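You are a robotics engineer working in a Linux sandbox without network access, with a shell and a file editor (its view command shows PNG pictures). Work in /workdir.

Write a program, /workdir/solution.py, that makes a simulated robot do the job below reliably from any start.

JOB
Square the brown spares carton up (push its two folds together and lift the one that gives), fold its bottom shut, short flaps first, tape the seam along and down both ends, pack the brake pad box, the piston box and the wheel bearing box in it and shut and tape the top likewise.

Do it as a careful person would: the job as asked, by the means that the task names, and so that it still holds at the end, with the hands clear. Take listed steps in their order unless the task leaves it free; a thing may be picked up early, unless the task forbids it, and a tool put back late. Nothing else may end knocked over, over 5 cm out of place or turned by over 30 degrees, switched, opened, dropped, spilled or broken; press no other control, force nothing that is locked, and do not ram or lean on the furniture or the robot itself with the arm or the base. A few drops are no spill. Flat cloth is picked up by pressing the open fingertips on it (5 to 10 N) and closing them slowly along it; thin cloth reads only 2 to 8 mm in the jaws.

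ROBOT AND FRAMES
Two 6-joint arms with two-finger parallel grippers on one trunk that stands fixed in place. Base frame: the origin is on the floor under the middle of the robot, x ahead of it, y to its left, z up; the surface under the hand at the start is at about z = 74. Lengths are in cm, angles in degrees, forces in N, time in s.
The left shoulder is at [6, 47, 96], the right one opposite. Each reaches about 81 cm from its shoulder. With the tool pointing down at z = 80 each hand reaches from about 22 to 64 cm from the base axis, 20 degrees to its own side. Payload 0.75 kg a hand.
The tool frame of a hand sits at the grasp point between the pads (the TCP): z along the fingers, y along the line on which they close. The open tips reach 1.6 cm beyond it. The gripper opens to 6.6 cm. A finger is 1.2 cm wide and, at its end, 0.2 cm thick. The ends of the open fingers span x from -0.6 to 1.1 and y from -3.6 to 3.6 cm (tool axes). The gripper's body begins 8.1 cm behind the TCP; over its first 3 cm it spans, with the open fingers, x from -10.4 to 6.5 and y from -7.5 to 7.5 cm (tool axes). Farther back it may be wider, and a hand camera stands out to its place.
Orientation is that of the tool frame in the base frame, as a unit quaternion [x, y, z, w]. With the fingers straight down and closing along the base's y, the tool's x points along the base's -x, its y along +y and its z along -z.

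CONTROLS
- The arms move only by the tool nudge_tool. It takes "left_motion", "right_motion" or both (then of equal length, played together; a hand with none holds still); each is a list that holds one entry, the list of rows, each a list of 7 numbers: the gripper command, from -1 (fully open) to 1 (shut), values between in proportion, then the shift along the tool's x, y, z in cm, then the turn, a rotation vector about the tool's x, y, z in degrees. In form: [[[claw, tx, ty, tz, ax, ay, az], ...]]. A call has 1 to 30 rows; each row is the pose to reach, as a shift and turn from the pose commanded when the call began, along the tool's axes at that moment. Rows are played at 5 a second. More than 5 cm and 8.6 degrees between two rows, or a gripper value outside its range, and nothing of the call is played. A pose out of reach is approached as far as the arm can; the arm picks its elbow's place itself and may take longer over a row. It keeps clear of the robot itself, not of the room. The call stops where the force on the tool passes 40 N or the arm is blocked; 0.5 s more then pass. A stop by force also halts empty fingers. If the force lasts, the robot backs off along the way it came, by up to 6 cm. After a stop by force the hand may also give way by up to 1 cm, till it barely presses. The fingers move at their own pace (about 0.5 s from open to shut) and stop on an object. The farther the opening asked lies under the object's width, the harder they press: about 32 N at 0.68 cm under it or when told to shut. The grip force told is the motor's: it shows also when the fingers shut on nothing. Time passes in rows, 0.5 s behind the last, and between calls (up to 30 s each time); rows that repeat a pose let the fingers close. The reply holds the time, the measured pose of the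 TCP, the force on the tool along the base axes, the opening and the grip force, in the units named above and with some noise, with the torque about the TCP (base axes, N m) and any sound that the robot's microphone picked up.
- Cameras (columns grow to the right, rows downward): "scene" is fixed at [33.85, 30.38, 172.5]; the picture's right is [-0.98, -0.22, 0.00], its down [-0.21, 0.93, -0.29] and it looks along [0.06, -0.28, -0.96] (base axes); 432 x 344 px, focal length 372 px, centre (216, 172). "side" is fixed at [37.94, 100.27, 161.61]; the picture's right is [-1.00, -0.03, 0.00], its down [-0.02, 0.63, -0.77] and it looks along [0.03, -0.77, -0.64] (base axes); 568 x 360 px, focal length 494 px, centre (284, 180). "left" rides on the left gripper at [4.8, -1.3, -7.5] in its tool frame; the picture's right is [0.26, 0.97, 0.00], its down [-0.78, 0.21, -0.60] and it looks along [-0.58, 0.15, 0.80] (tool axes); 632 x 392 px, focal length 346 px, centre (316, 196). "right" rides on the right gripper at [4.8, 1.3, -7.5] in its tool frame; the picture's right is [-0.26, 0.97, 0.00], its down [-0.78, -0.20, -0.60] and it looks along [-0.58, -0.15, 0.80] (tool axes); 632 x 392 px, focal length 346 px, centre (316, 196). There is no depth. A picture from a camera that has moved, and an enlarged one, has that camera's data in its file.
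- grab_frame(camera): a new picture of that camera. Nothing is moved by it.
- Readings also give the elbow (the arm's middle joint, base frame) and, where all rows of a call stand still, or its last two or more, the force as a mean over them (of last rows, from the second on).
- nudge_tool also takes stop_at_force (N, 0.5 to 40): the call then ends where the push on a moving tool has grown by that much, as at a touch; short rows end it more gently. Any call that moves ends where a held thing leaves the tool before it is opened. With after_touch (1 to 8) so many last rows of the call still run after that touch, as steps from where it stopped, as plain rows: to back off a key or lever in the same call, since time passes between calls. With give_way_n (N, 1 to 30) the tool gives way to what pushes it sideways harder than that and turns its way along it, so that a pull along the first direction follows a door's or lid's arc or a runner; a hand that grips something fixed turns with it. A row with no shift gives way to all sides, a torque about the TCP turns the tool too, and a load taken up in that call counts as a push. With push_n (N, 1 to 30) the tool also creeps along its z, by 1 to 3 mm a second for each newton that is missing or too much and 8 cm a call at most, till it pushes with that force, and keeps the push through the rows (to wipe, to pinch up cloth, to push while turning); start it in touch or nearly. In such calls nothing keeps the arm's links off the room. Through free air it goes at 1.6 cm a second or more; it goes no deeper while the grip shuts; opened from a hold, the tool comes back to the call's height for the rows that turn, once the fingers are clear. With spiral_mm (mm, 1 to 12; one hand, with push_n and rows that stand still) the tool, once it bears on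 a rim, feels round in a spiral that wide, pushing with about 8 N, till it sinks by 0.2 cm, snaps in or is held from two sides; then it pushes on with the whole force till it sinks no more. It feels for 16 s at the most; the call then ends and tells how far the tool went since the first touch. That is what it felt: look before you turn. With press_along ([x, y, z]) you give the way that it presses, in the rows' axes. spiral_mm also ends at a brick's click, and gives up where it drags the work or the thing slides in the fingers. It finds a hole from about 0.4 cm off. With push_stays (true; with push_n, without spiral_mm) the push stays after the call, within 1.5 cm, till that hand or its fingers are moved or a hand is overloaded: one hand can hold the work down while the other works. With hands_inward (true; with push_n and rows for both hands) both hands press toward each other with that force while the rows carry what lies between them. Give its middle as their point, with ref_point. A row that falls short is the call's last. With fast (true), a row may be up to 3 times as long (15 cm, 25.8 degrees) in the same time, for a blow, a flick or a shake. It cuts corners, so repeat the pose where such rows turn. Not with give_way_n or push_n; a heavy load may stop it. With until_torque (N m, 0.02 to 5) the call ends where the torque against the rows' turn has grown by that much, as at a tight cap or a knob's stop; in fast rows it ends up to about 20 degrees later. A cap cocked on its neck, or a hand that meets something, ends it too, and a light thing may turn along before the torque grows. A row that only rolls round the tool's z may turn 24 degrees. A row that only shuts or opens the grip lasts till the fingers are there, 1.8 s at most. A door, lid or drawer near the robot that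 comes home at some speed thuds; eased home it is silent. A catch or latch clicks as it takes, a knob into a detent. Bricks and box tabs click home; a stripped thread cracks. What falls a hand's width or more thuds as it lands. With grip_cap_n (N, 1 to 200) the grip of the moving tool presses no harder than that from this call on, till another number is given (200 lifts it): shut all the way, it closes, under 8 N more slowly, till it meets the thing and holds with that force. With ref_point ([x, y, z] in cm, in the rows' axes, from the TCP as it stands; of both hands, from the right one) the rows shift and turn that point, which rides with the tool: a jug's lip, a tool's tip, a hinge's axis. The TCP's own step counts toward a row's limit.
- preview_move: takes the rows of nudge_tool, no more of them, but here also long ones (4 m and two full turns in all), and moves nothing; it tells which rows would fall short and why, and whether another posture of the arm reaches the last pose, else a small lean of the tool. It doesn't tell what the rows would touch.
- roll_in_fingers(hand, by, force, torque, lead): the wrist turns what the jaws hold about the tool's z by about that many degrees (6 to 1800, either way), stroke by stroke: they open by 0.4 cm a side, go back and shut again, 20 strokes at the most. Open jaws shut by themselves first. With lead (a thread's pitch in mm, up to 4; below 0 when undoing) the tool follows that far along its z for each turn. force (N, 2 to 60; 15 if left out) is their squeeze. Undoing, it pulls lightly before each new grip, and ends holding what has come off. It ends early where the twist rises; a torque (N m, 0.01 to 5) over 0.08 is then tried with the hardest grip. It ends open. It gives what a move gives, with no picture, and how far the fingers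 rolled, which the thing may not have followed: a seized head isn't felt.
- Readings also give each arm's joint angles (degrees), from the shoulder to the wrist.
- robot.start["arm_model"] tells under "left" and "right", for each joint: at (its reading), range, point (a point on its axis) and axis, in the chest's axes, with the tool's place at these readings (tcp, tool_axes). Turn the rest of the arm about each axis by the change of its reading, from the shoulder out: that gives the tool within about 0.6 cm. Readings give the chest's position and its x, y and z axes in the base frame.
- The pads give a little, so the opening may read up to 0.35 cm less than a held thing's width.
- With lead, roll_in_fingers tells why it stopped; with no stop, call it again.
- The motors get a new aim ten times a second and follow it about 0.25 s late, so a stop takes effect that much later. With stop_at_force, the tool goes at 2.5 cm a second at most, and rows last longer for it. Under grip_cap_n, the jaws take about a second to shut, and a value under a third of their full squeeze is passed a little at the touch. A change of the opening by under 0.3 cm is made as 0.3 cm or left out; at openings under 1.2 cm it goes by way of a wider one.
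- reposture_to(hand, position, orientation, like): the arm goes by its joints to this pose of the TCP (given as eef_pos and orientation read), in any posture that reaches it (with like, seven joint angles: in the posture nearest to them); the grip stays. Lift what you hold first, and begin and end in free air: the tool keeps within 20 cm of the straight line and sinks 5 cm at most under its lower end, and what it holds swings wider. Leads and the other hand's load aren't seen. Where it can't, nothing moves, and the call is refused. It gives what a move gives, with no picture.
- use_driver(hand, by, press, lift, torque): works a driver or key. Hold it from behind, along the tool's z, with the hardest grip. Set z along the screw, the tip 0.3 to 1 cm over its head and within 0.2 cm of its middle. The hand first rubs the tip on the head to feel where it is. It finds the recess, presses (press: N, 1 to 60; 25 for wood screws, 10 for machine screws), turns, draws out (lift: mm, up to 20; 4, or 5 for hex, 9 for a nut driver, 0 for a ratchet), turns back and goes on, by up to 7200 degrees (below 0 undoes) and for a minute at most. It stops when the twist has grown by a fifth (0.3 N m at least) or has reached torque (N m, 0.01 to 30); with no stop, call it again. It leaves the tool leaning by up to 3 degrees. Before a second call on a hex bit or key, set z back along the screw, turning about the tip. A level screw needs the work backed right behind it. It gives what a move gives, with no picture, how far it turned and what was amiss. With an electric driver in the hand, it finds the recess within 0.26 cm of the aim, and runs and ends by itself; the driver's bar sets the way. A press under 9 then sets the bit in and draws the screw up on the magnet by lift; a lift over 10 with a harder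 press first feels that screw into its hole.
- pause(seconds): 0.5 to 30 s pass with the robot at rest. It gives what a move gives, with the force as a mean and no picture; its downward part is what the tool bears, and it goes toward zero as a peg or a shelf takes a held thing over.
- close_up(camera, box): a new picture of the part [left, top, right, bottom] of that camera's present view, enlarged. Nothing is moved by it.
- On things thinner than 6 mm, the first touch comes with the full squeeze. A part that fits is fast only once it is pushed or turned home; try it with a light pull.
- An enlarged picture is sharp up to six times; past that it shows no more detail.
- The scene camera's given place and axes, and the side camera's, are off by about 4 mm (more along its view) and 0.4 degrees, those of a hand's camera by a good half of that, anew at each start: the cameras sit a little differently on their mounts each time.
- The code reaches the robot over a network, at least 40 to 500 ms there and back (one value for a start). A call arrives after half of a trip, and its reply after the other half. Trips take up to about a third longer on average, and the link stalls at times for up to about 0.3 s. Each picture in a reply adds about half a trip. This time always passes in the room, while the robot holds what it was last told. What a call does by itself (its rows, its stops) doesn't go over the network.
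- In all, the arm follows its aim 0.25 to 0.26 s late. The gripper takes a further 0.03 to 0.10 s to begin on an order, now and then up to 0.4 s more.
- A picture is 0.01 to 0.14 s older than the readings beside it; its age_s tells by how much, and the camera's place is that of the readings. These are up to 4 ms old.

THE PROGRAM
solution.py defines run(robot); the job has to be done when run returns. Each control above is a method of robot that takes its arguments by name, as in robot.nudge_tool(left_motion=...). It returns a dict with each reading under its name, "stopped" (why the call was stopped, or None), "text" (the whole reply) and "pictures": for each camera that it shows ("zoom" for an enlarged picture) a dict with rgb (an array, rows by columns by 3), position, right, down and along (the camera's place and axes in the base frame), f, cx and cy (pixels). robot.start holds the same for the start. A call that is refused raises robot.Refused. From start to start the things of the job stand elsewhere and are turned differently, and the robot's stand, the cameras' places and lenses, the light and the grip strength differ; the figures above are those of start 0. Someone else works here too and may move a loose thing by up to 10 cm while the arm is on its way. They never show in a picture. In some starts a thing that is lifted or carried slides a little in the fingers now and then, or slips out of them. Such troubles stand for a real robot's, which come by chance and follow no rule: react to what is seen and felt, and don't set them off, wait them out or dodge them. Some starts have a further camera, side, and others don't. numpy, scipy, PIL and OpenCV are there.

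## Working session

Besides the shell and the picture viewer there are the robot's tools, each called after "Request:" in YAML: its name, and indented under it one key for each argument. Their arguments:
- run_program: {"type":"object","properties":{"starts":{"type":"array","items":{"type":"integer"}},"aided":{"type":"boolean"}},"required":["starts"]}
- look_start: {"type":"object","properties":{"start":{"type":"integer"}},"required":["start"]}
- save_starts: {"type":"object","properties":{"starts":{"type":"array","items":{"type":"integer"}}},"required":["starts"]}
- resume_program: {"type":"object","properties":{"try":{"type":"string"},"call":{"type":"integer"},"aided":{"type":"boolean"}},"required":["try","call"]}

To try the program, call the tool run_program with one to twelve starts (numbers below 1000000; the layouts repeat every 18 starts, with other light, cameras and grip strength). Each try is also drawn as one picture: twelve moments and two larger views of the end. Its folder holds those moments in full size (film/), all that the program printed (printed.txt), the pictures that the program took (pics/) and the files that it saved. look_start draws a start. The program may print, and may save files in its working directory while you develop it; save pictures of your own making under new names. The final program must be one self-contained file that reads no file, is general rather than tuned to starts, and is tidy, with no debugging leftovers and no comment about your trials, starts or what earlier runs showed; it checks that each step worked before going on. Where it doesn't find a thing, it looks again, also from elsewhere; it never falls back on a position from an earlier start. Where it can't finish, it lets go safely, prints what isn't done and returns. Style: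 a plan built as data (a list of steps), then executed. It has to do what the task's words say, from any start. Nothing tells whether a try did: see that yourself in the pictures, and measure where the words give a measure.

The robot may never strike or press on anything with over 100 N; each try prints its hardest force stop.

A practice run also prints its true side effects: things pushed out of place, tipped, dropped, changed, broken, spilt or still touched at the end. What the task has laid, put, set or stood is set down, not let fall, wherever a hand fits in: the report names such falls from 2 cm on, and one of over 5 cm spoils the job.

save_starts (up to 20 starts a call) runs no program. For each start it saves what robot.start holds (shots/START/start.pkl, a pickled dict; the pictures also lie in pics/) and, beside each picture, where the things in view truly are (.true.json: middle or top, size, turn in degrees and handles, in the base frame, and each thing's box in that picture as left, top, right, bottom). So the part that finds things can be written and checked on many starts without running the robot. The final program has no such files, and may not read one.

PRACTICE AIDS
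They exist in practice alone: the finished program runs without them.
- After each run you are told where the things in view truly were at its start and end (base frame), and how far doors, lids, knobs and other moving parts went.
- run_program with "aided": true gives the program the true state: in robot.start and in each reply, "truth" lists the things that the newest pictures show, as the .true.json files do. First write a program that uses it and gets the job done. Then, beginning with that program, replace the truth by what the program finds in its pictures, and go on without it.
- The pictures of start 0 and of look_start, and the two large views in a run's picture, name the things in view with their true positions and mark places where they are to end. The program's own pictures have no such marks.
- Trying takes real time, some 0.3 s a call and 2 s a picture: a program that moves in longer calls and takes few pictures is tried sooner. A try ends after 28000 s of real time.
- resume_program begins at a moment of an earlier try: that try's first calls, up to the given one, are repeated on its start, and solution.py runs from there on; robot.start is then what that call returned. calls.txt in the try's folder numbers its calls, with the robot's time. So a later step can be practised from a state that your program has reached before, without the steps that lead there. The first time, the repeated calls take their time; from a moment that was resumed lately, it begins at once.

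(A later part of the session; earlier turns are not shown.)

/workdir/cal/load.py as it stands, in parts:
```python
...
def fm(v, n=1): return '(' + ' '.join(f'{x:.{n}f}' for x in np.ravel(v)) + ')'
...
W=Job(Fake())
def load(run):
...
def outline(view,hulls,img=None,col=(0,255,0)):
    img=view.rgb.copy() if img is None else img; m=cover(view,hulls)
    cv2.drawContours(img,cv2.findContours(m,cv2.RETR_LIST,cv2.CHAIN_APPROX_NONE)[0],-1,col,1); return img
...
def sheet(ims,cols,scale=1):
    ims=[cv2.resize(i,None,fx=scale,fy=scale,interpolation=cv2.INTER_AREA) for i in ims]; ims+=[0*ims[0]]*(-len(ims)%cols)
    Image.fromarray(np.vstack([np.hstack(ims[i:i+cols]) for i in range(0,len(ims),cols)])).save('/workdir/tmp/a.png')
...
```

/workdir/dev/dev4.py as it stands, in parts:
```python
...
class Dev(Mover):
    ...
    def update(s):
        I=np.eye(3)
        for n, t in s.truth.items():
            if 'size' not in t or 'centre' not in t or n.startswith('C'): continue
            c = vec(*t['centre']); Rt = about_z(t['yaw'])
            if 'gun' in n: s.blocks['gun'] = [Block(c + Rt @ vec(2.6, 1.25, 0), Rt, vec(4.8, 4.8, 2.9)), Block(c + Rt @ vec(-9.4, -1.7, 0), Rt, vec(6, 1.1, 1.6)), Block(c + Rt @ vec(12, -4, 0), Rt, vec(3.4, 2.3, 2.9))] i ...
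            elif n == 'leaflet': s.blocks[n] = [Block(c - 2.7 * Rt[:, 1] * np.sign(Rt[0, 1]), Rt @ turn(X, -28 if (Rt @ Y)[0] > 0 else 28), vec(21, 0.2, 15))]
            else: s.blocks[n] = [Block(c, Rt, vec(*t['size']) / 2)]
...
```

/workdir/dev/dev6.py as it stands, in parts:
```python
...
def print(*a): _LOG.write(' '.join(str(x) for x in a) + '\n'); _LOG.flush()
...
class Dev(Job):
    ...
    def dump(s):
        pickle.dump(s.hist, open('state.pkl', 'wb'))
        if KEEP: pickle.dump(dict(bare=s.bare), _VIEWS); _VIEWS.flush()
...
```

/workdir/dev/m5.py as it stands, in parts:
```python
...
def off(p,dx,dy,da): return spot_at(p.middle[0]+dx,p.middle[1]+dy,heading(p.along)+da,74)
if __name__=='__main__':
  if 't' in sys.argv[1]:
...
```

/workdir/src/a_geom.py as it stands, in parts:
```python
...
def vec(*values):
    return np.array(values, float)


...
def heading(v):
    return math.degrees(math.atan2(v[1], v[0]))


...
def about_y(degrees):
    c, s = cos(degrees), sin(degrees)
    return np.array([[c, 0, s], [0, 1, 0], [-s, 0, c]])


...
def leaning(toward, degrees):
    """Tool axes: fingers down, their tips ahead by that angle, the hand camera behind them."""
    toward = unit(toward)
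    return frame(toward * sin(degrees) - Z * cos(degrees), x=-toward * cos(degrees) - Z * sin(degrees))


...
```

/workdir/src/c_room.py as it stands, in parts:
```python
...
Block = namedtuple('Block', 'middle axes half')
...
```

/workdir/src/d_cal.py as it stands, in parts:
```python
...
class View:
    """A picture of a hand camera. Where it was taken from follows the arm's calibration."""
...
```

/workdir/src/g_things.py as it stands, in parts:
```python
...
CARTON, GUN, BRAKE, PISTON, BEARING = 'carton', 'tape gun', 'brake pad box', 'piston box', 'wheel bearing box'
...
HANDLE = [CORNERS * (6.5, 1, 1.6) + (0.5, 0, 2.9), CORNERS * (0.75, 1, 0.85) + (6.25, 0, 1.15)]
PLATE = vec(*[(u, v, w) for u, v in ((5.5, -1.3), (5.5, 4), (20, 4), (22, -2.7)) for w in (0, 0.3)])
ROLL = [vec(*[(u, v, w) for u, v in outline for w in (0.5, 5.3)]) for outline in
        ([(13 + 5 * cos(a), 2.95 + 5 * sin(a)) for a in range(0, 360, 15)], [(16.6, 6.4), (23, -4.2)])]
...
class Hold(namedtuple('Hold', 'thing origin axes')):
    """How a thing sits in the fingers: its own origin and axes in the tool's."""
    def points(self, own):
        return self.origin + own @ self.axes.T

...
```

```bash
cd /workdir; python3 dev/sum.py 118_ | cut -c1-230; grep -n -B6 -A3 "stopped\|force" runs/118_start21/log.txt | cut -c1-260 | head -60
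```

```text
118_start24 11 [1020.1] real 1912 clock 1354.6 | across 0.7 0.4 0.2 1.4 0.2 9.2 | mis 0.045 conf 0.23
   11 [1020.1] the tape does not come off the roll <- [1147.1] edge roller(-8.0 1.5 1.0) slant 23 C(39.4 -15.9 79.2) y-102 W(90) b(90 90 90 90) t(90 
   11 [1020.1] the tape does not come off the roll <- [1300.6] top roller(14.0 9.2 0.8) slant 25 C(32.9 -13.6 79.2) y-111 W(90) b(90 90 90 90) t(90 9
   11 [1020.1] the right arm has no room at [ 27. -26.  80.] <- [1350] v129 ok tape g  (39.9 -65.5 0.1) err(-0.32 0.25 -0.85) mis 0.015 firm 573
   GAVE UP
118_start32 12 [1290.2] real 1785 clock 1299.3 | across -0.8 0.3 -0.2 0.1 0.1 -0.1 | mis 0.043 conf 0.29
118_start34 12 [1304.3] real 1826 clock 1311.5 | across -0.3 0.0 -0.6 -1.0 -0.7 -1.2 | mis 0.061 conf 0.38
   5 [493.6] a move ended early: stopped in row 3 (right hand): the force on the to <- >> 679.6 ['stopped in row 3 (right hand)=the force on the tool passed its limit at 56 N (the re
118_start27 12 [1536.2] real 2017 clock 1546.1 | across -0.8 -0.5 -0.8 -0.3 -0.1 -0.6 | mis 0.051 conf 0.34
118_start19 5 [538.3] real 981 clock 774.5 | across 0.6 12.9 | mis 0.066 conf 0.31
   5 [538.3] the tape does not come off the roll <- [694.6] top roller(-9.3 12.9 -1.8) slant 29 C(30.2 -23.7 86.6) y-151 W(87) b(90 90 90 90) t(0 0
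   5 [538.3] the left arm has no room at [ 19. -28.  87.] <- [755] v67 ok tape g  (40.8 -44.7 -0.0) err(0.35 0.39 -0.04) mis 0.035 firm 482
   5 [538.3] the left arm has no room at [ 19. -28.  87.] <- [770] v70 ok tape g  (40.8 -44.7 0.1) err(0.29 0.38 0.06) mis 0.037 firm 449
   GAVE UP
118_start33 2 [125.6] real 319 clock 286.0 | across  | mis 0.084 conf 0.00
   2 [125.6] the right arm has no room at [ 32. -26.  86.] <- [253] v28 ok brake   (53.9 36.0 -29.3) err(-0.39 0.50 0.75) mis 0.000 firm 125
   2 [125.6] the right arm has no room at [ 32. -26.  86.] <- [271] v30 ok carton (2 0 0 0) (32.3 -21.4 -92.8) err(0.27 0.22 1.22) mis 0.005 firm 1421 next (
   2 [125.6] the right arm has no room at [ 32. -26.  86.] <- [281] v32 ok carton (2 0 0 0) (32.3 -21.3 -92.8) err(0.29 0.26 1.17) mis 0.004 firm 1589 next (
   GAVE UP
118_start26 12 [1558.2] real 2005 clock 1568.6 | across -0.1 0.1 -0.4 0.0 0.3 0.4 | mis 0.039 conf 0.37
   11 [1290.2] a move ended early: stopped in row 2 (right hand): the force on the to <- >> 1520.0 ['stopped in row 2 (right hand)=the force on the tool passed its limit at 58 N (the r
118_start21 12 [1371.9] real 1813 clock 1379.8 | across -0.3 -0.4 -0.6 0.4 0.4 -0.0 | mis 0.076 conf 0.37
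   2 [116.6] the brake pad box is not where it was seen <- [130] v20 confirm brake  18256/22353 err(1.73 -6.75 -1.18)
   11 [1149.1] a move ended early: stopped in row 2 (right hand): the force on the to <- >> 1343.8 ['stopped in row 2 (right hand)=the force on the tool passed its limit at 40 N (the r
118_start20 11 [1183.1] real 2069 clock 1523.0 | across 0.2 -0.1 -0.9 -0.3 0.3 -0.3 | mis 0.074 conf 0.35
   5 [527.8] a move ended early: stopped in row 24 (right hand): the force on the t <- >> 728.8 ['stopped in row 24 (right hand)=the force on the tool passed its limit at 41 N (the r
   11 [1183.1] a move ended early: stopped in row 2 (right hand): the force on the to <- >> 1402.7 ['stopped in row 2 (right hand)=the force on the tool passed its limit at 44 N (the r
   11 [1183.1] the right arm has no room at [ 48. -21.  91.] <- [1462] v131 ok tape g  (36.1 -50.0 -5.4) err(0.28 0.43 -3.43) mis 0.040 firm 18
   11 [1183.1] the right arm has no room at [ 48. -21.  91.] <- [1518] v139 ok tape g  (39.1 -49.3 -159.7) err(2.44 1.03 26.31) mis 0.045 firm 12
   GAVE UP
118_start18 12 [1413.8] real 1920 clock 1422.0 | across 0.2 0.4 -0.4 -0.7 0.3 -0.0 | mis 0.079 conf 0.31
118_start23 12 [1493.0] real 1957 clock 1500.8 | across -0.8 -0.9 -0.8 0.5 0.4 -0.0 | mis 0.064 conf 0.42
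   2 [115.6] a move ended early: stopped in row 5 (left hand): the held thing left  <- >> 166.6 ['stopped in row 5 (left hand)=the held thing left the tool; the commanded pose is now
   >> 957.4 ['heard=thud', 'stopped in row 8 (left hand)=the held thing left the tool; the commanded pose is now the m',
   8 [928.7] a move ended early: stopped in row 8 (left hand): the held thing left  <- >> 957.4 ['heard=thud', 'stopped in row 8 (left hand)=the held thing left the tool; the command
   11 [1251.7] a move ended early: out of reach <- >> 1298.4 ["right hand out of reach, approached as far as the arm can=row 14 (row 14: the arm c
   11 [1251.7] a move ended early: stopped in row 2 (right hand): the force on the to <- >> 1465.3 ['stopped in row 2 (right hand)=the force on the tool passed its limit at 57 N (the r
118_start22 12 [1340.5] real 1788 clock 1348.1 | across -0.2 -0.2 -0.6 -0.8 0.2 -0.4 | mis 0.078 conf 0.35
   7 [759.2] the fingers have not closed on the brake pad box <- [764] v71 confirm brake  0/16266 err(0.23 -0.53 -0.62)
150-   >> 1321.5 ['heard=rip']
151-  [1321.5] down54 roller(12.0 -0.2 -5.1) slant 52 C(38.7 -15.8 79.2) y-100 W(90) b(90 90 90 90) t(90 90 90 90) |l e(0.3 -0.1 0.2) F(-2 1 24) |r e(-0.0 -0.5 -0.6) F(-2 -10 -1)
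152-   >> 1324.1 ['heard=snap, rip']
153-  [1324.1] down50 roller(12.1 0.1 -5.9) slant 48 C(38.7 -15.8 79.2) y-100 W(90) b(90 90 90 90) t(90 90 90 90) |l e(0.3 -0.1 0.2) F(-1 0 25) |r e(0.2 -0.6 -0.5) F(0 -8 -5)
154-   >> 1330.8 ['heard=snap']
155-  [1335] v122 hold tape g (-0.5 0.2 10.4 1.0) mis 0.126 w 2.18 err(-1.1 0.0 0.1) piv 121.1 true 119.7
156:   >> 1343.8 ['stopped in row 2 (right hand)=the force on the tool passed its limit at 40 N (the readings', 'l(0 -1 2)(-0.0 0.1 -0.1)(70 55 0 63 -78 40 -76)(40.9 -11.2 85.0)', 'r(0 0 -0)(0.1 -0.0 -0.0)(-22 28 0 116 5 35 -24)(41.6 -60.1 75.7)']
157:Trouble at "tape its top": a move ended early: stopped in row 2 (right hand): the force on the tool passed its limit at 40 N (the readings are from after the stop); the commanded pose is now the measured one
158-  [1372] v126 ok carton (90 85 90 90) (39.5 -15.6 -99.9) err(0.77 0.14 0.06) mis 0.011 firm 3201 next (90 85 90 51) -1423 W(90) b(90 90 90 90) t(90 90 90 90)
159-  rule out {'back': 28} 4804
160-  rule out {'back': 51} 1438
```

```bash
cd /workdir; for s in 20 21 23 26 34; do echo == $s; grep -B3 "force on the tool passed" runs/118_start$s/log.txt | grep -v "^Trouble\|down\|heard=" | sed 's/the force on the tool passed its limit at//' | cut -c1-260; done; grep -h "hold tape" runs/118_start*/log.txt | awk '{print $NF}' | tr '\n' ' '; awk '$2>1330 && $2<1350' runs/118_start21/calls.txt | cut -c1-200
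```

```text
== 20
  [721] v67 hold tape g (-0.5 0.4 9.5 -0.3) mis 0.155 w 2.18 err(-1.5 0.4 0.9) piv 121.4 true 119.0
   >> 728.8 ['stopped in row 24 (right hand)= 41 N (the reading', 'l(0 -1 2)(-0.1 0.0 -0.1)(70 48 0 62 -68 41 -91)(40.4 -11.9 92.1)', 'r(1 0 4)(-0.3 0.1 -0.0)(-6 20 0 132 0 25 -4)(36.9 -50.0 75.9)']
  [737] v68 hold tape g (0.3 0.5 -6.6 -0.5) mis 0.185 w 2.18 err(-0.9 0.5 1.1) piv 114.8 true 118.0
   >> 745.4 ['stopped in row 1 (right hand)= 60 N (the readings', 'l(0 1 2)(-0.1 0.0 -0.1)(70 48 0 61 -68 41 -92)(40.4 -11.9 92.2)', 'r(0 1 8)(0.1 0.1 0.1)(-4 20 0 133 0 24 -1)(36.3 -49.2 75.7)']
--
  [1392] v123 hold tape g (-0.7 0.2 12.4 -0.5) mis 0.161 w 2.18 err(-1.7 0.4 1.0) piv 131.4 true 126.6
   >> 1402.7 ['stopped in row 2 (right hand)= 44 N (the readings', 'l(-2 4 2)(-0.1 0.1 -0.0)(71 55 0 62 -76 40 -80)(40.0 -11.9 84.8)', 'r(2 0 4)(0.3 0.3 0.0)(-6 20 0 131 -1 24 -2)(37.7 -50.3 75.9)']
  [1412] v124 hold tape g (0.3 0.5 -6.8 -0.7) mis 0.140 w 2.18 err(-1.3 0.5 1.4) piv 124.6 true 115.7
   >> 1419.6 ['stopped in row 24 (right hand)= 44 N (the reading', 'l(0 2 0)(0.0 -0.0 -0.0)(71 55 0 62 -75 40 -80)(40.0 -11.9 84.8)', 'r(-1 0 7)(0.2 0.5 -0.0)(-6 20 0 133 -2 24 -0)(36.6 -50.2 75.7)']
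--
  [1462] v131 ok tape g  (36.1 -50.0 -5.4) err(0.28 0.43 -3.43) mis 0.040 firm 18
  [1471] v132 hold tape g (0.3 -0.2 -2.2 -0.6) mis 0.122 w 2.18 err(-0.9 0.5 0.8) piv 122.4 true 124.0
   >> 1479.0 ['stopped in row 24 (right hand)= 40 N (the reading', 'l(-1 0 -1)(0.0 0.0 0.0)(10 18 0 62 6 108 -16)(46.6 37.9 108.7)', 'r(-1 0 7)(0.2 0.3 -0.0)(-5 20 0 132 -2 24 4)(37.2 -50.2 75.7)']
== 21
  [1335] v122 hold tape g (-0.5 0.2 10.4 1.0) mis 0.126 w 2.18 err(-1.1 0.0 0.1) piv 121.1 true 119.7
   >> 1343.8 ['stopped in row 2 (right hand)= 40 N (the readings', 'l(0 -1 2)(-0.0 0.1 -0.1)(70 55 0 63 -78 40 -76)(40.9 -11.2 85.0)', 'r(0 0 -0)(0.1 -0.0 -0.0)(-22 28 0 116 5 35 -24)(41.6 -60.1 75.7)']
== 23
  [1453] v131 hold tape g (-0.5 0.8 25.8 0.5) mis 0.142 w 2.17 err(-1.1 0.2 1.2) piv 149.3 true 129.2
   >> 1465.3 ['stopped in row 2 (right hand)= 57 N (the readings', 'l(-1 1 3)(-0.0 0.1 -0.1)(71 56 0 61 -81 38 -78)(39.6 -13.5 85.5)', 'r(1 0 -0)(0.0 0.1 0.0)(-2 26 0 120 0 29 -8)(43.2 -48.0 75.7)']
== 26
  [1510] v110 hold tape g (-0.5 0.1 10.8 1.1) mis 0.113 w 2.18 err(-0.6 0.1 -0.5) piv 121.8 true 118.2
   >> 1520.0 ['stopped in row 2 (right hand)= 58 N (the readings', 'l(-1 2 3)(-0.1 0.0 -0.1)(72 55 0 63 -82 38 -77)(38.8 -13.3 85.4)', 'r(0 -1 -1)(-0.0 -0.1 0.1)(-16 21 0 129 1 23 -21)(38.0 -56.3 75.8)']
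== 34
  [671] v67 hold tape g (0.3 0.2 -0.1 -0.1) mis 0.123 w 2.15 err(-0.3 -0.0 0.0) piv 106.7 true 109.3
   >> 679.6 ['stopped in row 3 (right hand)= 56 N (the readings', 'l(0 1 3)(-0.1 -0.0 -0.0)(71 50 0 59 -72 41 -92)(40.4 -13.2 92.8)', 'r(-2 0 7)(-0.1 0.1 -0.1)(-5 19 0 134 -2 22 -8)(36.3 -49.8 75.7)']
87.4 105.8 106.7 115.1 89.0 106.6 106.6 112.4 92.1 110.4 110.4 110.4 89.3 111.2 111.4 119.0 118.0 91.0 117.8 117.9 126.6 115.7 124.0 104.5 104.3 106.5 111.0 111.0 113.5 99.2 110.9 110.6 119.7 99.4 107.3 106.9 116.0 105.5 105.5 105.5 107.0 107.5 109.8 89.3 114.6 114.3 122.5 88.4 122.1 122.1 129.2 82.9 102.5 103.0 110.4 81.6 99.3 103.0 104.4 85.3 100.8 101.8 103.3 89.4 107.9 107.5 115.3 94.6 109.0 110.5 118.2 92.0 112.8 113.2 117.1 101.4 104.0 107.9 111.0 110.9 121.7 90.2 97.2 120.3 120.4 122.4 80.8 105.5 105.6 106.1 114.8 106.6 106.8 106.8 107.7 108.1 109.3 101.7 103.2 104.0 106.0 585 1330.8 s nudge_tool
586 1334.6 s nudge_tool
587 1334.9 s grab_frame
588 1337.1 s nudge_tool
589 1342.7 s nudge_tool
590 1343.8 s nudge_tool
591 1346.0 s nudge_tool
592 1347.3 s nudge_tool
593 1349.5 s nudge_tool
```

```bash
cd /workdir; sed -n '/== 5/,$p' runs/118_start19/log.txt | cut -c1-230 | head -50; ls runs/118_start19 | grep "^m" | tr '\n' ' '
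```

```text
== 5 [538.3] tape its bottom
  [557] v51 confirm carton 0/142703 err(0.21 0.28 0.49)
  [585] v53 ok carton (90 85 28 28) (39.9 -15.8 -99.8) err(0.35 0.30 0.24) mis 0.001 firm 1774 next (90 85 28 51) -587 W(90) b(84 84 30 30) t(0 0 1 1)
  [607] v55 confirm carton 592/107785 err(0.35 0.30 0.24)
  [612.5] pressed  C(39.4 -16.2 86.6) y-101 W(90) b(90 90 90 90) t(0 0 3 -1) |l e(0.3 0.1 0.3) F(-1 3 11) |r e(0.0 -0.0 0.1) F(2 -1 8)
  [627] v57 ok carton (90 85 90 90) (39.8 -15.9 -101.0) err(0.33 0.39 -0.02) mis 0.002 firm 1560 next (90 85 28 90) -4 W(90) b(90 90 90 90) t(0 0 2 -0)
  rule out {'back': 28} 1671
  rule out {'back': 51} 946
  [627.0] shut C(39.5 -16.3 86.6) y-101 W(90) b(90 90 90 90) t(0 0 2 0) |l e(-0.8 -0.8 0.2) F(1 -7 23)
  [632] v58 confirm tape g 609/37595 err(0.43 0.36 0.05)
  [642] v59 hold tape g (-0.8 0.5 -2.1 -0.6) mis 0.060 w 2.18 err(-0.5 0.4 0.1) piv 92.9 true 92.1
  [645] v60 hold tape g (-0.2 0.2 0.9 -0.2) mis 0.189 w 2.18 err(-0.4 0.4 0.2) piv 108.9 true 110.4
  [655] v61 hold tape g (-0.3 0.2 3.3 1.1) mis 0.087 w 2.18 err(-0.4 0.3 0.1) piv 112.2 true 110.4
  [661.6] wall roller(-13.0 1.2 -5.8) slant 14 C(39.4 -16.3 86.6) y-101 W(90) b(90 90 90 90) t(0 0 3 -1) |l e(-0.8 -0.7 0.2) F(0 -4 22) |r e(0.1 0.1 0.2) F(6 7 0)
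  [667.6] stick roller(-12.0 0.6 -5.7) slant 15 C(39.4 -16.3 86.6) y-101 W(90) b(90 90 90 90) t(0 0 3 -1) |l e(-0.9 -0.7 0.3) F(0 -4 22) |r e(-0.1 0.4 -0.3) F(-2 2 -9)
   >> 672.2 ['heard=rip']
  [672.2] up roller(-12.1 1.2 -2.1) slant 23 C(39.4 -16.3 86.6) y-101 W(90) b(90 90 90 90) t(0 0 3 -1) |l e(-0.9 -0.8 0.3) F(-1 -4 22) |r e(0.2 -0.4 -0.0) F(6 12 -1)
   >> 679.4 ['heard=rip']
  [680.5] edge roller(-10.8 -0.0 0.8) slant 27 C(39.4 -16.3 86.6) y-101 W(90) b(90 90 90 90) t(0 0 3 -1) |l e(-0.9 -0.8 0.3) F(0 -3 22) |r e(-0.3 0.8 0.2) F(4 8 2)
   >> 691.1 ['heard=rip, snap']
  [694.6] top roller(-9.3 12.9 -1.8) slant 29 C(30.2 -23.7 86.6) y-151 W(87) b(90 90 90 90) t(0 0 12 1) |l e(-2.7 -1.4 0.0) F(-5 0 18) |r e(-0.6 -1.9 -2.4) F(5 2 -2)
Trouble at "tape its bottom": the tape does not come off the roll
  [706] v62 hold tape g (0.2 0.5 -1.1 -0.7) mis 0.147 w 2.18 err(-0.7 0.4 -0.0) piv 111.1 true 110.4
  [751] v66 ok carton (90 51 90 90) (32.5 -22.0 22.7) err(0.12 0.27 -0.33) mis 0.062 firm 1551 next (90 85 90 51) -52 W(87) b(90 90 90 90) t(0 0 1 1)
  rule out {'back': 28} 5331
  rule out {'back': 51} 1656
  tape False (1.01 0.00 1.36)
  [755] v67 ok tape g  (40.8 -44.7 -0.0) err(0.35 0.39 -0.04) mis 0.035 firm 482
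Trouble at "tape its bottom": the left arm has no room at [ 19. -28.  87.]
  [766] v69 ok carton (90 85 90 90) (32.7 -22.1 22.6) err(0.31 0.24 -0.36) mis 0.007 firm 1862 next (90 85 90 51) -731 W(87) b(90 90 90 90) t(0 0 1 1)
  rule out {'back': 28} 872
  rule out {'back': 51} 776
  tape False (1.00 0.00 0.00)
  [770] v70 ok tape g  (40.8 -44.7 0.1) err(0.29 0.38 0.06) mis 0.037 firm 449
Trouble at "tape its bottom": the left arm has no room at [ 19. -28.  87.]
GAVE UP
real 981 clock 774.5
m01push.png m02give.png m03mid.png m04risen.png m05pin.png m06past.png m07shorts20.png m08shorts.png m09astride.png m10astride.png m11pressed.png m12wall.png m13stick.png m14up.png m15edge.png m16top.png 
```

```bash
cd /workdir; sed -n '/== 11/,$p' runs/118_start24/log.txt | cut -c1-230 | grep -v "rule out" | head -70; ls runs/118_start24 | grep "^m" | tr '\n' ' '
```

```text
== 11 [1020.1] tape its top
  [1025] v97 ok tape g  (39.9 -65.3 -0.4) err(-0.33 0.26 -0.38) mis 0.020 firm 625
  [1039] v99 confirm carton 874/150051 err(-0.25 -0.03 -0.22)
  [1063] v101 ok carton (90 85 28 28) (39.1 -15.6 -99.8) err(-0.26 -0.04 0.19) mis 0.005 firm 1503 next (90 51 28 28) -692 W(90) b(90 90 90 90) t(84 83 25 24)
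  [1075] v103 confirm carton 38/113811 err(-0.26 -0.04 0.19)
  [1080.7] pressed  C(39.4 -15.9 79.2) y-101 W(90) b(90 90 90 90) t(90 90 88 90) |l e(0.3 -0.1 -0.1) F(-1 1 7) |r e(0.1 -0.2 -0.2) F(4 2 6)
  [1094] v105 ok carton (90 85 90 90) (38.9 -16.0 -100.4) err(-0.46 0.01 0.64) mis 0.008 firm 1740 next (90 85 28 90) -125 W(90) b(90 90 90 90) t(90 90 90 90)
  [1093.5] shut C(39.4 -16.0 79.2) y-101 W(90) b(90 90 90 90) t(90 90 90 90) |l e(-0.5 -0.4 -0.2) F(5 -11 19)
  [1099] v106 confirm tape g 111/38536 err(-0.33 0.26 -0.38)
  [1108] v107 hold tape g (-0.5 1.0 -11.4 -1.5) mis 0.054 w 2.16 err(-0.1 0.1 0.6) piv 83.6 true 81.6
  [1111] v108 hold tape g (0.6 3.1 7.5 -1.1) mis 0.164 w 2.16 err(1.1 0.1 3.6) piv 109.1 true 99.3
  [1122] v109 hold tape g (-1.5 -2.8 -0.2 -1.3) mis 0.087 w 2.16 err(-0.3 -0.1 0.9) piv 108.9 true 103.0
  [1128.6] wall roller(-12.6 1.9 -4.3) slant 15 C(39.4 -15.9 79.2) y-102 W(90) b(90 90 90 90) t(90 90 90 90) |l e(-0.5 -0.3 -0.2) F(3 -7 20) |r e(-0.1 -0.0 0.1) F(4 6 -3)
  [1134.7] stick roller(-12.0 1.4 -4.2) slant 16 C(39.4 -15.9 79.2) y-102 W(90) b(90 90 90 90) t(90 90 90 90) |l e(-0.6 -0.3 -0.2) F(4 -9 19) |r e(-0.3 0.7 -0.2) F(-1 4 -8)
  [1139.2] up roller(-11.8 2.0 -0.0) slant 24 C(39.4 -15.9 79.2) y-102 W(90) b(90 90 90 90) t(90 90 90 90) |l e(-0.6 -0.3 -0.2) F(2 -7 20) |r e(0.2 0.0 0.7) F(4 10 1)
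  [1147.1] edge roller(-8.0 1.5 1.0) slant 23 C(39.4 -15.9 79.2) y-102 W(90) b(90 90 90 90) t(90 90 90 90) |l e(-0.6 -0.3 -0.2) F(2 -6 19) |r e(0.3 -0.8 -0.6) F(5 5 1)
Trouble at "tape its top": the tape does not come off the roll
  [1162] v110 hold tape g (0.2 -0.3 -3.1 -1.6) mis 0.056 w 2.16 err(-0.2 0.1 -0.1) piv 105.7 true 104.4
  [1195] v114 ok carton (90 85 51 51) (39.0 -15.9 -101.5) err(-0.33 -0.03 0.50) mis 0.013 firm 2627 next (90 85 51 90) -702 W(90) b(90 90 90 90) t(87 87 52 52)
  tape False (0.98 1.02 1.02)
  [1200] v115 ok tape g  (40.0 -65.4 -0.3) err(-0.39 0.21 -0.35) mis 0.021 firm 622
  [1212] v117 confirm carton 376/101949 err(-0.33 -0.03 0.50)
  [1217.1] pressed  C(39.3 -15.9 79.2) y-102 W(90) b(90 90 90 90) t(90 90 89 90) |l e(-0.0 0.1 -0.1) F(0 3 8) |r e(-0.2 -0.3 -0.2) F(2 0 5)
  [1230] v119 ok carton (90 85 90 90) (38.9 -15.9 -100.8) err(-0.43 0.05 1.22) mis 0.007 firm 1750 next (90 85 28 90) -135 W(90) b(90 90 90 90) t(90 90 90 90)
  [1230.0] shut C(39.4 -15.9 79.2) y-102 W(90) b(90 90 90 90) t(90 90 90 90) |l e(-0.4 -0.3 -0.2) F(4 -11 19)
  [1237] v120 confirm tape g 89/37858 err(-0.39 0.21 -0.35)
  [1246] v121 hold tape g (-0.5 0.5 -7.7 -0.8) mis 0.072 w 2.16 err(0.0 0.1 0.1) piv 87.3 true 85.3
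  [1249] v122 hold tape g (0.9 3.7 6.4 -1.2) mis 0.146 w 2.18 err(1.2 0.1 3.7) piv 111.6 true 100.8
  [1260] v123 hold tape g (-0.2 -0.7 -7.8 -0.9) mis 0.085 w 2.16 err(0.5 -0.1 3.4) piv 103.8 true 101.8
  [1266.5] wall roller(-12.7 0.3 -1.7) slant 16 C(39.4 -15.9 79.2) y-102 W(90) b(90 90 90 90) t(90 90 90 90) |l e(-0.4 -0.2 -0.2) F(3 -6 19) |r e(-0.3 0.1 0.1) F(2 4 -4)
   >> 1273.2 ['heard=rip']
  [1273.2] stick roller(-12.0 0.2 -1.4) slant 17 C(39.4 -15.9 79.2) y-102 W(90) b(90 90 90 90) t(90 90 90 89) |l e(-0.5 -0.2 -0.2) F(4 -9 18) |r e(-0.4 1.1 0.1) F(-1 6 -8)
   >> 1277.9 ['heard=rip']
  [1277.9] up roller(-6.8 1.7 0.9) slant 16 C(39.4 -15.9 79.2) y-102 W(90) b(90 90 90 90) t(90 90 90 90) |l e(-0.3 -0.1 -0.2) F(1 -2 20) |r e(1.1 -2.0 -0.2) F(6 7 -1)
  [1286.5] edge roller(-6.7 0.0 3.2) slant 23 C(39.4 -15.9 79.2) y-102 W(90) b(90 90 90 90) t(90 90 90 90) |l e(-0.3 -0.1 -0.2) F(1 -3 20) |r e(-0.1 -0.9 -0.8) F(4 6 0)
   >> 1296.8 ['heard=snap']
  [1300.6] top roller(14.0 9.2 0.8) slant 25 C(32.9 -13.6 79.2) y-111 W(90) b(90 90 90 90) t(90 90 90 86) |l e(0.6 0.6 -0.2) F(0 1 20) |r e(-0.6 -2.1 -2.1) F(4 2 -2)
Trouble at "tape its top": the tape does not come off the roll
  [1311] v124 hold tape g (-0.6 -2.6 2.2 -1.5) mis 0.039 w 2.16 err(0.0 0.1 0.3) piv 106.0 true 103.3
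   >> 1325.2 ['heard=rip']
  [1345] v128 ok carton (90 85 51 51) (33.4 -13.2 -115.1) err(-0.36 -0.05 -0.15) mis 0.045 firm 2203 next (90 85 51 90) -356 W(90) b(90 90 90 90) t(87 87 42 50)
  tape False (0.92 1.00 0.99)
  [1350] v129 ok tape g  (39.9 -65.5 0.1) err(-0.32 0.25 -0.85) mis 0.015 firm 573
Trouble at "tape its top": the right arm has no room at [ 27. -26.  80.]
GAVE UP
real 1912 clock 1354.6
m01push.png m02give.png m03mid.png m04risen.png m05pin.png m06past.png m07shorts20.png m08shorts.png m09astride.png m10astride.png m11pressed.png m12wall.png m13stick.png m14up.png m15edge.png m16top.png m17off.png m18over.png m19down54.png m20down50.png m21down44.png m22down38.png m23shorts20.png m24shorts.png m25astride.png m26astride.png m27pressed.png m28wall.png m29stick.png m30up.png m31edge.png m32pressed.png m33wall.png m34stick.png m35up.png m36edge.png m37top.png 
```

```bash
cd /workdir; grep -h "edge roller" runs/11[58]_*/log.txt | sed 's/C(.*|r//' | cut -c1-90 | awk '{$1="";print}' | paste - - | column -t | head -30; cat cal/load.py
```

```text
import pickle,time,glob,sys,types,builtins
for f in sorted(glob.glob('/workdir/src/[a-y]_*.py')): exec(compile(open(f).read(),f.split('/')[-1],'exec'))
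from PIL import Image
np.set_printoptions(precision=2, suppress=True, linewidth=170)
def fm(v, n=1): return '(' + ' '.join(f'{x:.{n}f}' for x in np.ravel(v)) + ')'
G=globals()
class U(pickle.Unpickler):
    def find_class(s,m,n): return G[n] if n in G and 'run_path' in m else super().find_class(m,n)
class Fake:
    Refused=KeyError
    def __init__(s,k=0): s.start=pickle.load(open(f'/workdir/shots/{k}/start.pkl','rb'))
W=Job(Fake())
def load(run):
    run=glob.glob(f'/workdir/runs/{run}*')[0] if '_start' not in run else '/workdir/runs/'+run
    import os
    if os.path.exists(f'{run}/views.pkl'): arms,vlog,W.bare=U(open(f'{run}/views.pkl','rb')).load()
    else:
        vlog=[]; f=open(f'{run}/views2.pkl','rb')
        while f.peek(1):
            d=U(f).load()
            if 'bare' in d: W.bare=d['bare']
            else: vlog.append(d)
    for d in vlog: d['view'].locate()
    return {d['n']:d for d in vlog}
def at(d):
    W.blocks=dict(d['blocks'])
    for n,(s,f) in d['things'].items(): 
        if n==CARTON and isinstance(f.wall,str): f=Form(f.stance, 90, *{'open': (0, 0, 0), 'shorts in':(51,0,0),'front in': (85, 28, 0), 'folded': (85, 28, 28), 'pressed': (85, 51, 51), 'shut': (85, 90, 90)}[f.wall])
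        W.things[n].spot,W.things[n].form=s,f
    return d['view']
def outline(view,hulls,img=None,col=(0,255,0)):
    img=view.rgb.copy() if img is None else img; m=cover(view,hulls)
    cv2.drawContours(img,cv2.findContours(m,cv2.RETR_LIST,cv2.CHAIN_APPROX_NONE)[0],-1,col,1); return img
def grey(score): return np.uint8(127*(1+score[...,None]*np.ones(3)))
def sheet(ims,cols,scale=1):
    ims=[cv2.resize(i,None,fx=scale,fy=scale,interpolation=cv2.INTER_AREA) for i in ims]; ims+=[0*ims[0]]*(-len(ims)%cols)
    Image.fromarray(np.vstack([np.hstack(ims[i:i+cols]) for i in range(0,len(ims),cols)])).save('/workdir/tmp/a.png')
def show(L,items,cols=4,scale=0.5):
    ims=[]
    for n,name in items:
        v=at(L[n]); t=W.things[name]; h=L[n]['hold']
        hulls=[v.tool[0]+h.points(x)@v.tool[1].T for x in t.shape] if h else t.spot.holds(t.shape) if t.spot else []
        ims+=[outline(v,hulls),outline(v,hulls,grey(W.scores(t,[v],hulls)[0]))]
    sheet(ims,cols,scale)bash: column: command not found
```

```bash
cd /workdir; grep -h "edge roller" runs/11[58]_*/log.txt | sed 's/C(.*|r//' | cut -c1-90 | awk '{$1="";$2="";print}' | sed 's/roller//;s/slant//' | paste - - - | head -30
cat > cal/gunset.py <<'E'
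exec(open('/workdir/cal/load.py').read())
import os
out=[]
for run in sorted(glob.glob('/workdir/runs/11[578]_*')):
    try: L=load(os.path.basename(run))
    except Exception as e: print(run,e); continue
    k=0
    for n,d in L.items():
        if d['tag']=='see_hold' and d['hold'] and d['hold'].thing.name==GUN:
            v=d['view']; v.__dict__.pop('tints',None); v.__dict__.pop('features',None)
            d['run']=os.path.basename(run); out.append(d)
    del L
pickle.dump([dict(run=d['run'],n=d['n'],t=d['t'],view=dict(d['view'].__dict__,arm=None),truth={k:v for k,v in d['truth'].items() if k in (GUN,'C')},hold=(d['hold'].origin,d['hold'].axes),blocks={k:[tuple(b) for b in v] for k,v in d['blocks'].items()}) for d in out],open('/workdir/tmp/gunset.pkl','wb'))
print(len(out))
E
python3 cal/gunset.py; ls -la tmp/gunset.pkl
```

```text
  (-9.3 -0.4 1.0)  25 e(0.2 0.1 0.2) F(2 3 2)	  (-9.6 -0.2 1.0)  25 e(0.1 0.1 0.5) F(4 6 5)	  (-9.5 -0.1 0.9)  25 e(0.4 0.0 0.3) F(3 4 3)
  (-9.5 0.3 0.9)  25 e(0.3 0.1 0.3) F(3 6 5)	  (-9.2 0.7 0.9)  24 e(0.5 0.0 0.1) F(4 6 0)	  (-8.3 0.3 0.9)  22 e(0.3 -0.4 -0.1) F(6 5 4)
  (-8.6 0.1 0.9)  23 e(0.5 -0.3 0.0) F(4 5 4)	  (-8.8 0.1 0.9)  23 e(0.2 -0.1 -0.1) F(5 5 2)	  (-9.5 0.3 0.9)  25 e(0.3 0.0 0.4) F(5 5 5)
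  (-8.9 0.4 0.9)  23 e(0.4 -0.0 0.2) F(4 5 3)	  (-9.0 0.4 0.9)  24 e(0.4 -0.1 0.2) F(4 5 4)	  (-9.0 0.8 0.9)  24 e(0.1 -0.1 0.3) F(4 5 6)
  (-8.6 -0.5 0.9)  23 e(0.1 -0.3 -0.3) F(5 6 3)	  (-8.8 -0.3 0.9)  23 e(0.3 -0.4 -0.3) F(4 6 -1)	  (-8.8 -0.2 1.0)  24 e(0.2 -0.2 -0.2) F(4 5 2)
  (-8.9 -0.4 0.9)  23 e(0.4 -0.0 0.1) F(4 6 3)	  (-8.9 -0.5 0.9)  24 e(0.4 -0.3 0.1) F(4 6 4)	  (-9.1 0.1 0.9)  24 e(0.3 -0.1 0.3) F(5 5 4)
  (-9.0 0.1 0.9)  24 e(0.2 -0.1 0.0) F(5 5 4)	  (-8.3 -0.5 0.9)  23 e(0.2 -0.4 -0.3) F(3 5 2)	  (-10.8 -0.0 0.8)  27 e(-0.3 0.8 0.2) F(4 8 2)
  (-9.0 0.2 0.9)  24 e(0.3 -0.1 0.1) F(4 3 2)	  (-8.5 -0.2 0.9)  23 e(0.2 -0.2 -0.1) F(4 6 0)	  (-9.1 -0.3 0.9)  24 e(0.4 -0.1 0.4) F(5 5 5)
  (-10.2 0.4 0.9)  25 e(0.5 0.2 0.5) F(2 4 2)	  (-10.3 -0.1 1.1)  27 e(0.1 0.3 0.2) F(4 7 5)	  (-8.7 -0.1 0.9)  24 e(0.6 -0.4 -0.1) F(5 6 1)
  (-8.9 -0.6 0.9)  24 e(0.2 -0.2 0.0) F(4 5 3)	  (-9.1 0.4 0.9)  24 e(0.2 -0.1 0.1) F(2 5 2)	  (-8.5 0.2 0.9)  23 e(0.3 -0.4 0.0) F(7 6 3)
  (-8.0 1.5 1.0)  23 e(0.3 -0.8 -0.6) F(5 5 1)	  (-6.7 0.0 3.2)  23 e(-0.1 -0.9 -0.8) F(4 6 0)	  (-9.4 0.1 0.9)  25 e(0.4 -0.1 0.6) F(4 5 6)
  (-12.0 1.0 -1.9)  23 e(0.4 -0.0 0.3) F(2 5 4)	  (-8.6 -0.5 1.0)  24 e(0.5 -0.6 0.2) F(4 5 4)	  (-8.8 -0.1 1.0)  24 e(0.4 -0.3 -0.0) F(4 5 2)
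  (-9.2 -0.5 1.0)  24 e(0.5 -0.0 0.1) F(1 2 0)	  (-8.9 0.3 0.9)  23 e(0.3 -0.3 0.0) F(5 5 2)	  (-8.8 -0.2 1.0)  24 e(0.5 -0.2 0.1) F(4 5 2)
  (-8.8 -0.7 1.1)  23 e(0.2 -0.3 -0.2) F(4 6 1)		
/workdir/runs/115_start6 [Errno 2] No such file or directory: '/workdir/runs/115_start6/views2.pkl'
177
-rw-r--r-- 1 agent agent 219791548 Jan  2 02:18 tmp/gunset.pkl
```

```bash
cd /workdir; grep -h -B9 "edge roller(-12.0" runs/11[58]_*/log.txt | cut -c1-150; grep -l "edge roller(-12.0" runs/11[58]_*/log.txt
cat > cal/gun1.py <<'E'
exec(open('/workdir/cal/load.py').read())
S=pickle.load(open('/workdir/tmp/gunset.pkl','rb'))
def mk(d):
    v=View.__new__(View); v.__dict__.update(d['view']); v.arm=W.arms['right']
    W.blocks={k:[Block(*b) for b in bs] for k,bs in d['blocks'].items()}
    return v,Hold(W.gun,*d['hold'])
def true_hold(d):
    p,R=d['view']['tool']; t=d['truth'][GUN]; H=R.T@(vec(*t['handles'][0])-p); c=R.T@(vec(*t['centre'])-p)
    dd=c-H; piv=heading((-dd[0],dd[2])); return H,piv
if __name__=='__main__':
  for d in S:
    H,piv=true_hold(d); p,R=d['view']['tool']
    ax=leaning(X,heading((1,0))).T
    A=about_y(piv-Hold(None,0,ax).pivot)@ax
    grip=-(H-A@vec(0,0,2.9))@A
    print(d['run'][4:].replace('start',''),d['n'],fm(grip),round(piv),end=' | ')
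E
python3 cal/gun1.py | cut -c1-6000
```

```text
  [1404] v106 confirm tape g 515/36093 err(-0.10 0.01 0.13)
  [1413] v107 hold tape g (-0.6 0.3 -1.8 0.9) mis 0.046 w 2.18 err(0.1 0.1 -0.4) piv 93.2 true 94.6
  [1417] v108 hold tape g (-0.2 -0.0 0.2 1.3) mis 0.103 w 2.18 err(0.0 0.2 -0.6) piv 108.2 true 109.0
  [1427] v109 hold tape g (-0.0 0.9 2.8 2.3) mis 0.038 w 2.2 err(-0.1 0.1 -0.2) piv 111.0 true 110.5
  [1434.9] wall roller(-12.6 0.8 -5.6) slant 13 C(39.5 -15.7 79.2) y-100 W(90) b(90 90 90 90) t(90 90 90 90) |l e(-0.7 -0.5 -0.0) F(3 -6 20) |r e(0.1 
  [1441.6] stick roller(-12.0 0.0 -5.5) slant 15 C(39.5 -15.7 79.2) y-100 W(90) b(90 90 90 90) t(90 90 90 90) |l e(-0.7 -0.5 -0.0) F(4 -8 20) |r e(-0.
   >> 1446.7 ['heard=rip, rip']
  [1446.7] up roller(-12.0 1.0 -1.9) slant 23 C(39.5 -15.7 79.2) y-100 W(90) b(90 90 90 90) t(90 90 90 90) |l e(-0.7 -0.5 -0.0) F(2 -6 20) |r e(0.2 -0
   >> 1454.1 ['heard=rip']
  [1455.5] edge roller(-12.0 1.0 -1.9) slant 23 C(39.5 -15.7 79.2) y-100 W(90) b(90 90 90 90) t(90 90 90 90) |l e(-0.2 -0.1 -0.0) F(0 -2 22) |r e(0.4 
runs/118_start26/log.txt
1 59 (0.1 0.5 2.2) 100 | 1 60 (0.1 0.4 2.1) 104 | 1 61 (0.1 0.4 2.0) 108 | 1 62 (0.3 0.4 1.6) 109 | 1 63 (-0.2 0.4 1.9) 111 | 1 78 (0.1 0.4 2.5) 92 | 1 79 (0.0 0.4 2.2) 112 | 1 80 (0.3 0.4 1.7) 112 | 1 81 (-0.3 0.5 1.9) 118 | 1 96 (0.3 0.5 1.9) 106 | 1 97 (0.3 0.5 1.9) 106 | 1 98 (0.3 0.4 1.8) 109 | 1 99 (0.6 0.4 1.5) 109 | 1 100 (0.1 0.4 1.8) 111 | 10 58 (0.7 0.1 2.6) 88 | 10 59 (0.5 0.2 2.2) 106 | 10 60 (0.6 0.0 2.2) 106 | 10 61 (0.2 0.2 2.0) 114 | 10 107 (0.4 0.2 2.5) 89 | 10 108 (0.3 0.2 2.2) 107 | 10 109 (0.3 0.1 2.1) 107 | 10 110 (-0.0 0.2 2.1) 115 | 11 61 (-0.5 0.1 1.4) 109 | 11 62 (-0.2 -0.0 1.2) 109 | 11 63 (-0.8 0.1 1.0) 124 | 12 59 (0.0 0.4 2.7) 99 | 12 60 (-0.0 0.4 2.5) 107 | 12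 61 (0.2 0.4 2.0) 107 | 12 62 (-0.5 0.4 2.3) 113 | 12 111 (0.3 0.5 3.0) 96 | 12 112 (0.2 0.5 2.7) 108 | 12 113 (0.3 0.4 2.4) 107 | 12 114 (-0.2 0.4 2.6) 113 | 13 68 (-0.5 -0.4 1.7) 94 | 13 69 (-0.6 -0.4 1.4) 109 | 13 70 (-0.6 -0.2 1.7) 109 | 13 71 (-0.9 -0.5 1.2) 115 | 13 114 (-0.3 -0.4 1.8) 93 | 13 115 (-0.3 -0.5 1.5) 108 | 13 116 (-0.3 -0.2 1.7) 109 | 13 117 (-0.7 -0.5 1.2) 115 | 14 68 (0.2 -0.3 2.3) 94 | 14 69 (0.1 -0.3 2.0) 107 | 14 70 (-0.3 -0.2 2.1) 107 | 14 71 (-0.2 -0.3 1.7) 119 | 16 59 (-0.5 -0.0 1.8) 111 | 16 60 (-0.2 0.2 1.9) 111 | 16 61 (-0.8 -0.0 1.4) 124 | 17 70 (0.3 0.4 2.7) 87 | 17 71 (0.2 0.3 2.3) 109 | 17 72 (0.4 0.0 2.1) 109 | 17 73 (-0.2 0.4 2.2) 117 | 17 125 (0.4 0.3 2.7) 86 | 17 126 (0.2 0.4 2.2) 116 | 17 127 (0.3 0.0 2.0) 116 | 17 128 (-0.2 0.3 2.0) 123 | 9 64 (-0.2 -0.0 2.0) 87 | 9 65 (-0.4 -0.1 1.3) 118 | 9 66 (-0.1 0.1 1.0) 118 | 9 67 (-0.6 -0.1 1.2) 115 | 9 78 (-0.3 -0.1 1.7) 95 | 9 79 (-0.5 -0.1 1.6) 102 | 9 80 (-0.4 -0.1 1.5) 106 | 9 81 (-0.4 -0.1 1.3) 112 | 9 82 (-0.1 0.1 1.1) 111 | 9 83 (-0.7 -0.1 1.2) 113 | 9 98 (-0.5 -0.1 2.0) 88 | 9 99 (-0.6 -0.1 1.6) 108 | 9 100 (-0.6 -0.1 1.6) 111 | 9 101 (-0.3 0.2 1.2) 112 | 9 102 (-0.7 -0.1 1.2) 117 | 11 61 (-0.4 0.1 1.6) 106 | 11 62 (-0.4 0.0 1.6) 106 | 11 63 (-0.4 0.0 1.6) 108 | 11 64 (-0.0 0.0 1.4) 108 | 11 65 (-0.7 0.1 1.3) 116 | 18 64 (0.4 0.4 2.6) 87 | 18 65 (0.3 0.5 2.3) 106 | 18 66 (0.2 0.3 2.1) 107 | 18 67 (-0.5 0.4 2.0) 115 | 18 110 (0.4 0.5 2.5) 89 | 18 111 (0.2 0.5 2.1) 107 | 18 112 (0.6 0.2 1.9) 107 | 18 113 (-0.1 0.4 1.9) 112 | 19 59 (0.1 0.4 2.3) 92 | 19 60 (0.0 0.4 2.0) 110 | 19 61 (-0.3 0.3 1.6) 110 | 19 62 (-1.0 0.4 1.8) 110 | 20 64 (0.4 0.4 3.0) 89 | 20 65 (0.3 0.4 2.5) 111 | 20 66 (0.4 0.3 2.3) 111 | 20 67 (-0.2 0.4 2.5) 119 | 20 68 (-0.1 0.5 2.0) 118 | 20 120 (0.4 0.5 2.9) 91 | 20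 121 (0.3 0.5 2.3) 118 | 20 122 (0.3 0.3 2.0) 118 | 20 123 (-0.2 0.4 2.2) 127 | 20 124 (-0.1 0.5 2.0) 116 | 20 132 (-0.2 0.5 1.6) 124 | 21 65 (0.1 0.1 2.5) 104 | 21 66 (0.2 0.1 2.5) 104 | 21 67 (0.2 0.1 2.4) 106 | 21 68 (0.2 0.1 2.3) 111 | 21 69 (-0.1 0.2 2.1) 111 | 21 70 (-0.1 0.0 2.2) 114 | 21 119 (0.1 0.1 2.7) 99 | 21 120 (0.1 0.1 2.5) 111 | 21 121 (-0.5 0.3 2.3) 111 | 21 122 (-0.7 0.0 2.2) 120 | 22 59 (-0.6 -0.5 1.4) 99 | 22 60 (-0.6 -0.5 1.3) 107 | 22 61 (-0.7 -0.2 1.8) 107 | 22 62 (-0.9 -0.6 1.0) 116 | 22 120 (-0.2 -0.5 1.0) 105 | 22 121 (-0.4 -0.5 1.1) 105 | 22 122 (-0.4 -0.5 1.2) 105 | 22 123 (-0.5 -0.5 1.2) 107 | 22 124 (-0.2 -0.2 1.7) 108 | 22 125 (-0.4 -0.5 1.0) 110 | 23 68 (-0.0 0.2 2.5) 89 | 23 69 (-0.2 0.2 2.0) 115 | 23 70 (0.2 0.2 1.6) 114 | 23 71 (-0.5 0.2 1.7) 123 | 23 128 (-0.0 0.3 2.7) 88 | 23 129 (-0.3 0.3 2.0) 122 | 23 130 (-0.0 0.3 1.7) 122 | 23 131 (-0.8 0.2 1.8) 129 | 24 61 (-0.1 0.1 2.1) 83 | 24 62 (-0.1 0.1 1.9) 103 | 24 63 (0.2 -0.0 1.9) 103 | 24 64 (-0.5 0.1 1.6) 110 | 24 107 (0.2 0.1 2.5) 82 | 24 108 (0.0 0.1 2.1) 99 | 24 109 (0.1 -0.1 2.1) 103 | 24 110 (-0.4 0.1 2.0) 104 | 24 121 (-0.0 0.1 2.2) 85 | 24 122 (-0.2 0.1 2.0) 101 | 24 123 (0.2 -0.1 2.0) 102 | 24 124 (-0.3 0.1 1.8) 103 | 26 61 (-0.1 0.2 2.2) 89 | 26 62 (-0.2 0.2 1.9) 108 | 26 63 (-0.2 -0.0 1.8) 107 | 26 64 (-1.2 0.1 1.6) 115 | 26 107 (-0.2 0.1 1.9) 95 | 26 108 (-0.2 0.2 1.6) 109 | 26 109 (-0.7 0.1 1.5) 110 | 26 110 (-1.1 0.1 1.3) 118 | 27 64 (-0.4 -0.0 1.9) 92 | 27 65 (-0.5 -0.1 1.4) 113 | 27 66 (-0.2 0.1 1.1) 113 | 27 67 (-1.0 0.0 1.2) 117 | 27 110 (-0.2 0.0 1.5) 101 | 27 111 (-0.4 0.0 1.4) 104 | 27 112 (-0.4 -0.0 1.4) 108 | 27 113 (-0.4 -0.0 1.3) 111 | 27 114 (-0.1 0.2 1.0) 111 | 27 115 (-0.5 0.0 0.9) 122 | 32 61 (0.4 -0.2 2.3) 90 | 32 62 (0.3 -0.3 2.2) 97 | 32 63 (0.4 -0.4 1.7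) 120 | 32 64 (-0.1 -0.2 1.8) 120 | 32 65 (-0.1 -0.3 1.6) 122 | 32 108 (0.1 -0.3 2.6) 81 | 32 109 (-0.1 -0.4 2.2) 105 | 32 110 (-0.0 -0.3 2.1) 106 | 32 111 (-0.4 -0.1 2.2) 106 | 32 112 (-0.4 -0.3 1.9) 115 | 34 62 (-0.3 -0.1 1.6) 107 | 34 63 (-0.4 -0.0 1.7) 107 | 34 64 (-0.4 -0.0 1.8) 107 | 34 65 (-0.4 -0.0 1.7) 108 | 34 66 (-0.1 0.1 1.7) 108 | 34 67 (-0.7 -0.0 1.6) 109 | 34 119 (-0.3 -0.1 1.9) 102 | 34 120 (-0.3 -0.0 1.8) 103 | 34 121 (-0.0 0.1 1.9) 104 | 34 122 (-0.6 -0.0 1.7) 106 | 
```

```bash
cd /workdir; cat > cal/gun2.py <<'E'
__name__='x'; exec(open('/workdir/cal/gun1.py').read())
def get(run,n): return next(d for d in S if d['run'].endswith('start%d'%run) and d['n']==n)
ims=[]
for run,n in ((24,108),(24,123),(23,131),(19,60),(20,123),(19,61)):
    d=get(run,n); v,h=mk(d); p,R=v.tool; H,piv=true_hold(d)
    ax=leaning(X,0).T; A=about_y(piv-Hold(None,0,ax).pivot)@ax; th=Hold(W.gun,(H-A@vec(0,0,2.9))*(1,0,1),A)
    img=v.rgb.copy()
    for hulls,col in (([PLATE],(0,0,255)),(HANDLE,(0,255,0)),(ROLL,(255,255,0))): img=outline(v,[p+th.points(x)@R.T for x in hulls],img,col)
    ims.append(img)
sheet(ims,2,1)
E
python3 cal/gun2.py
```

```text
(no output)
```

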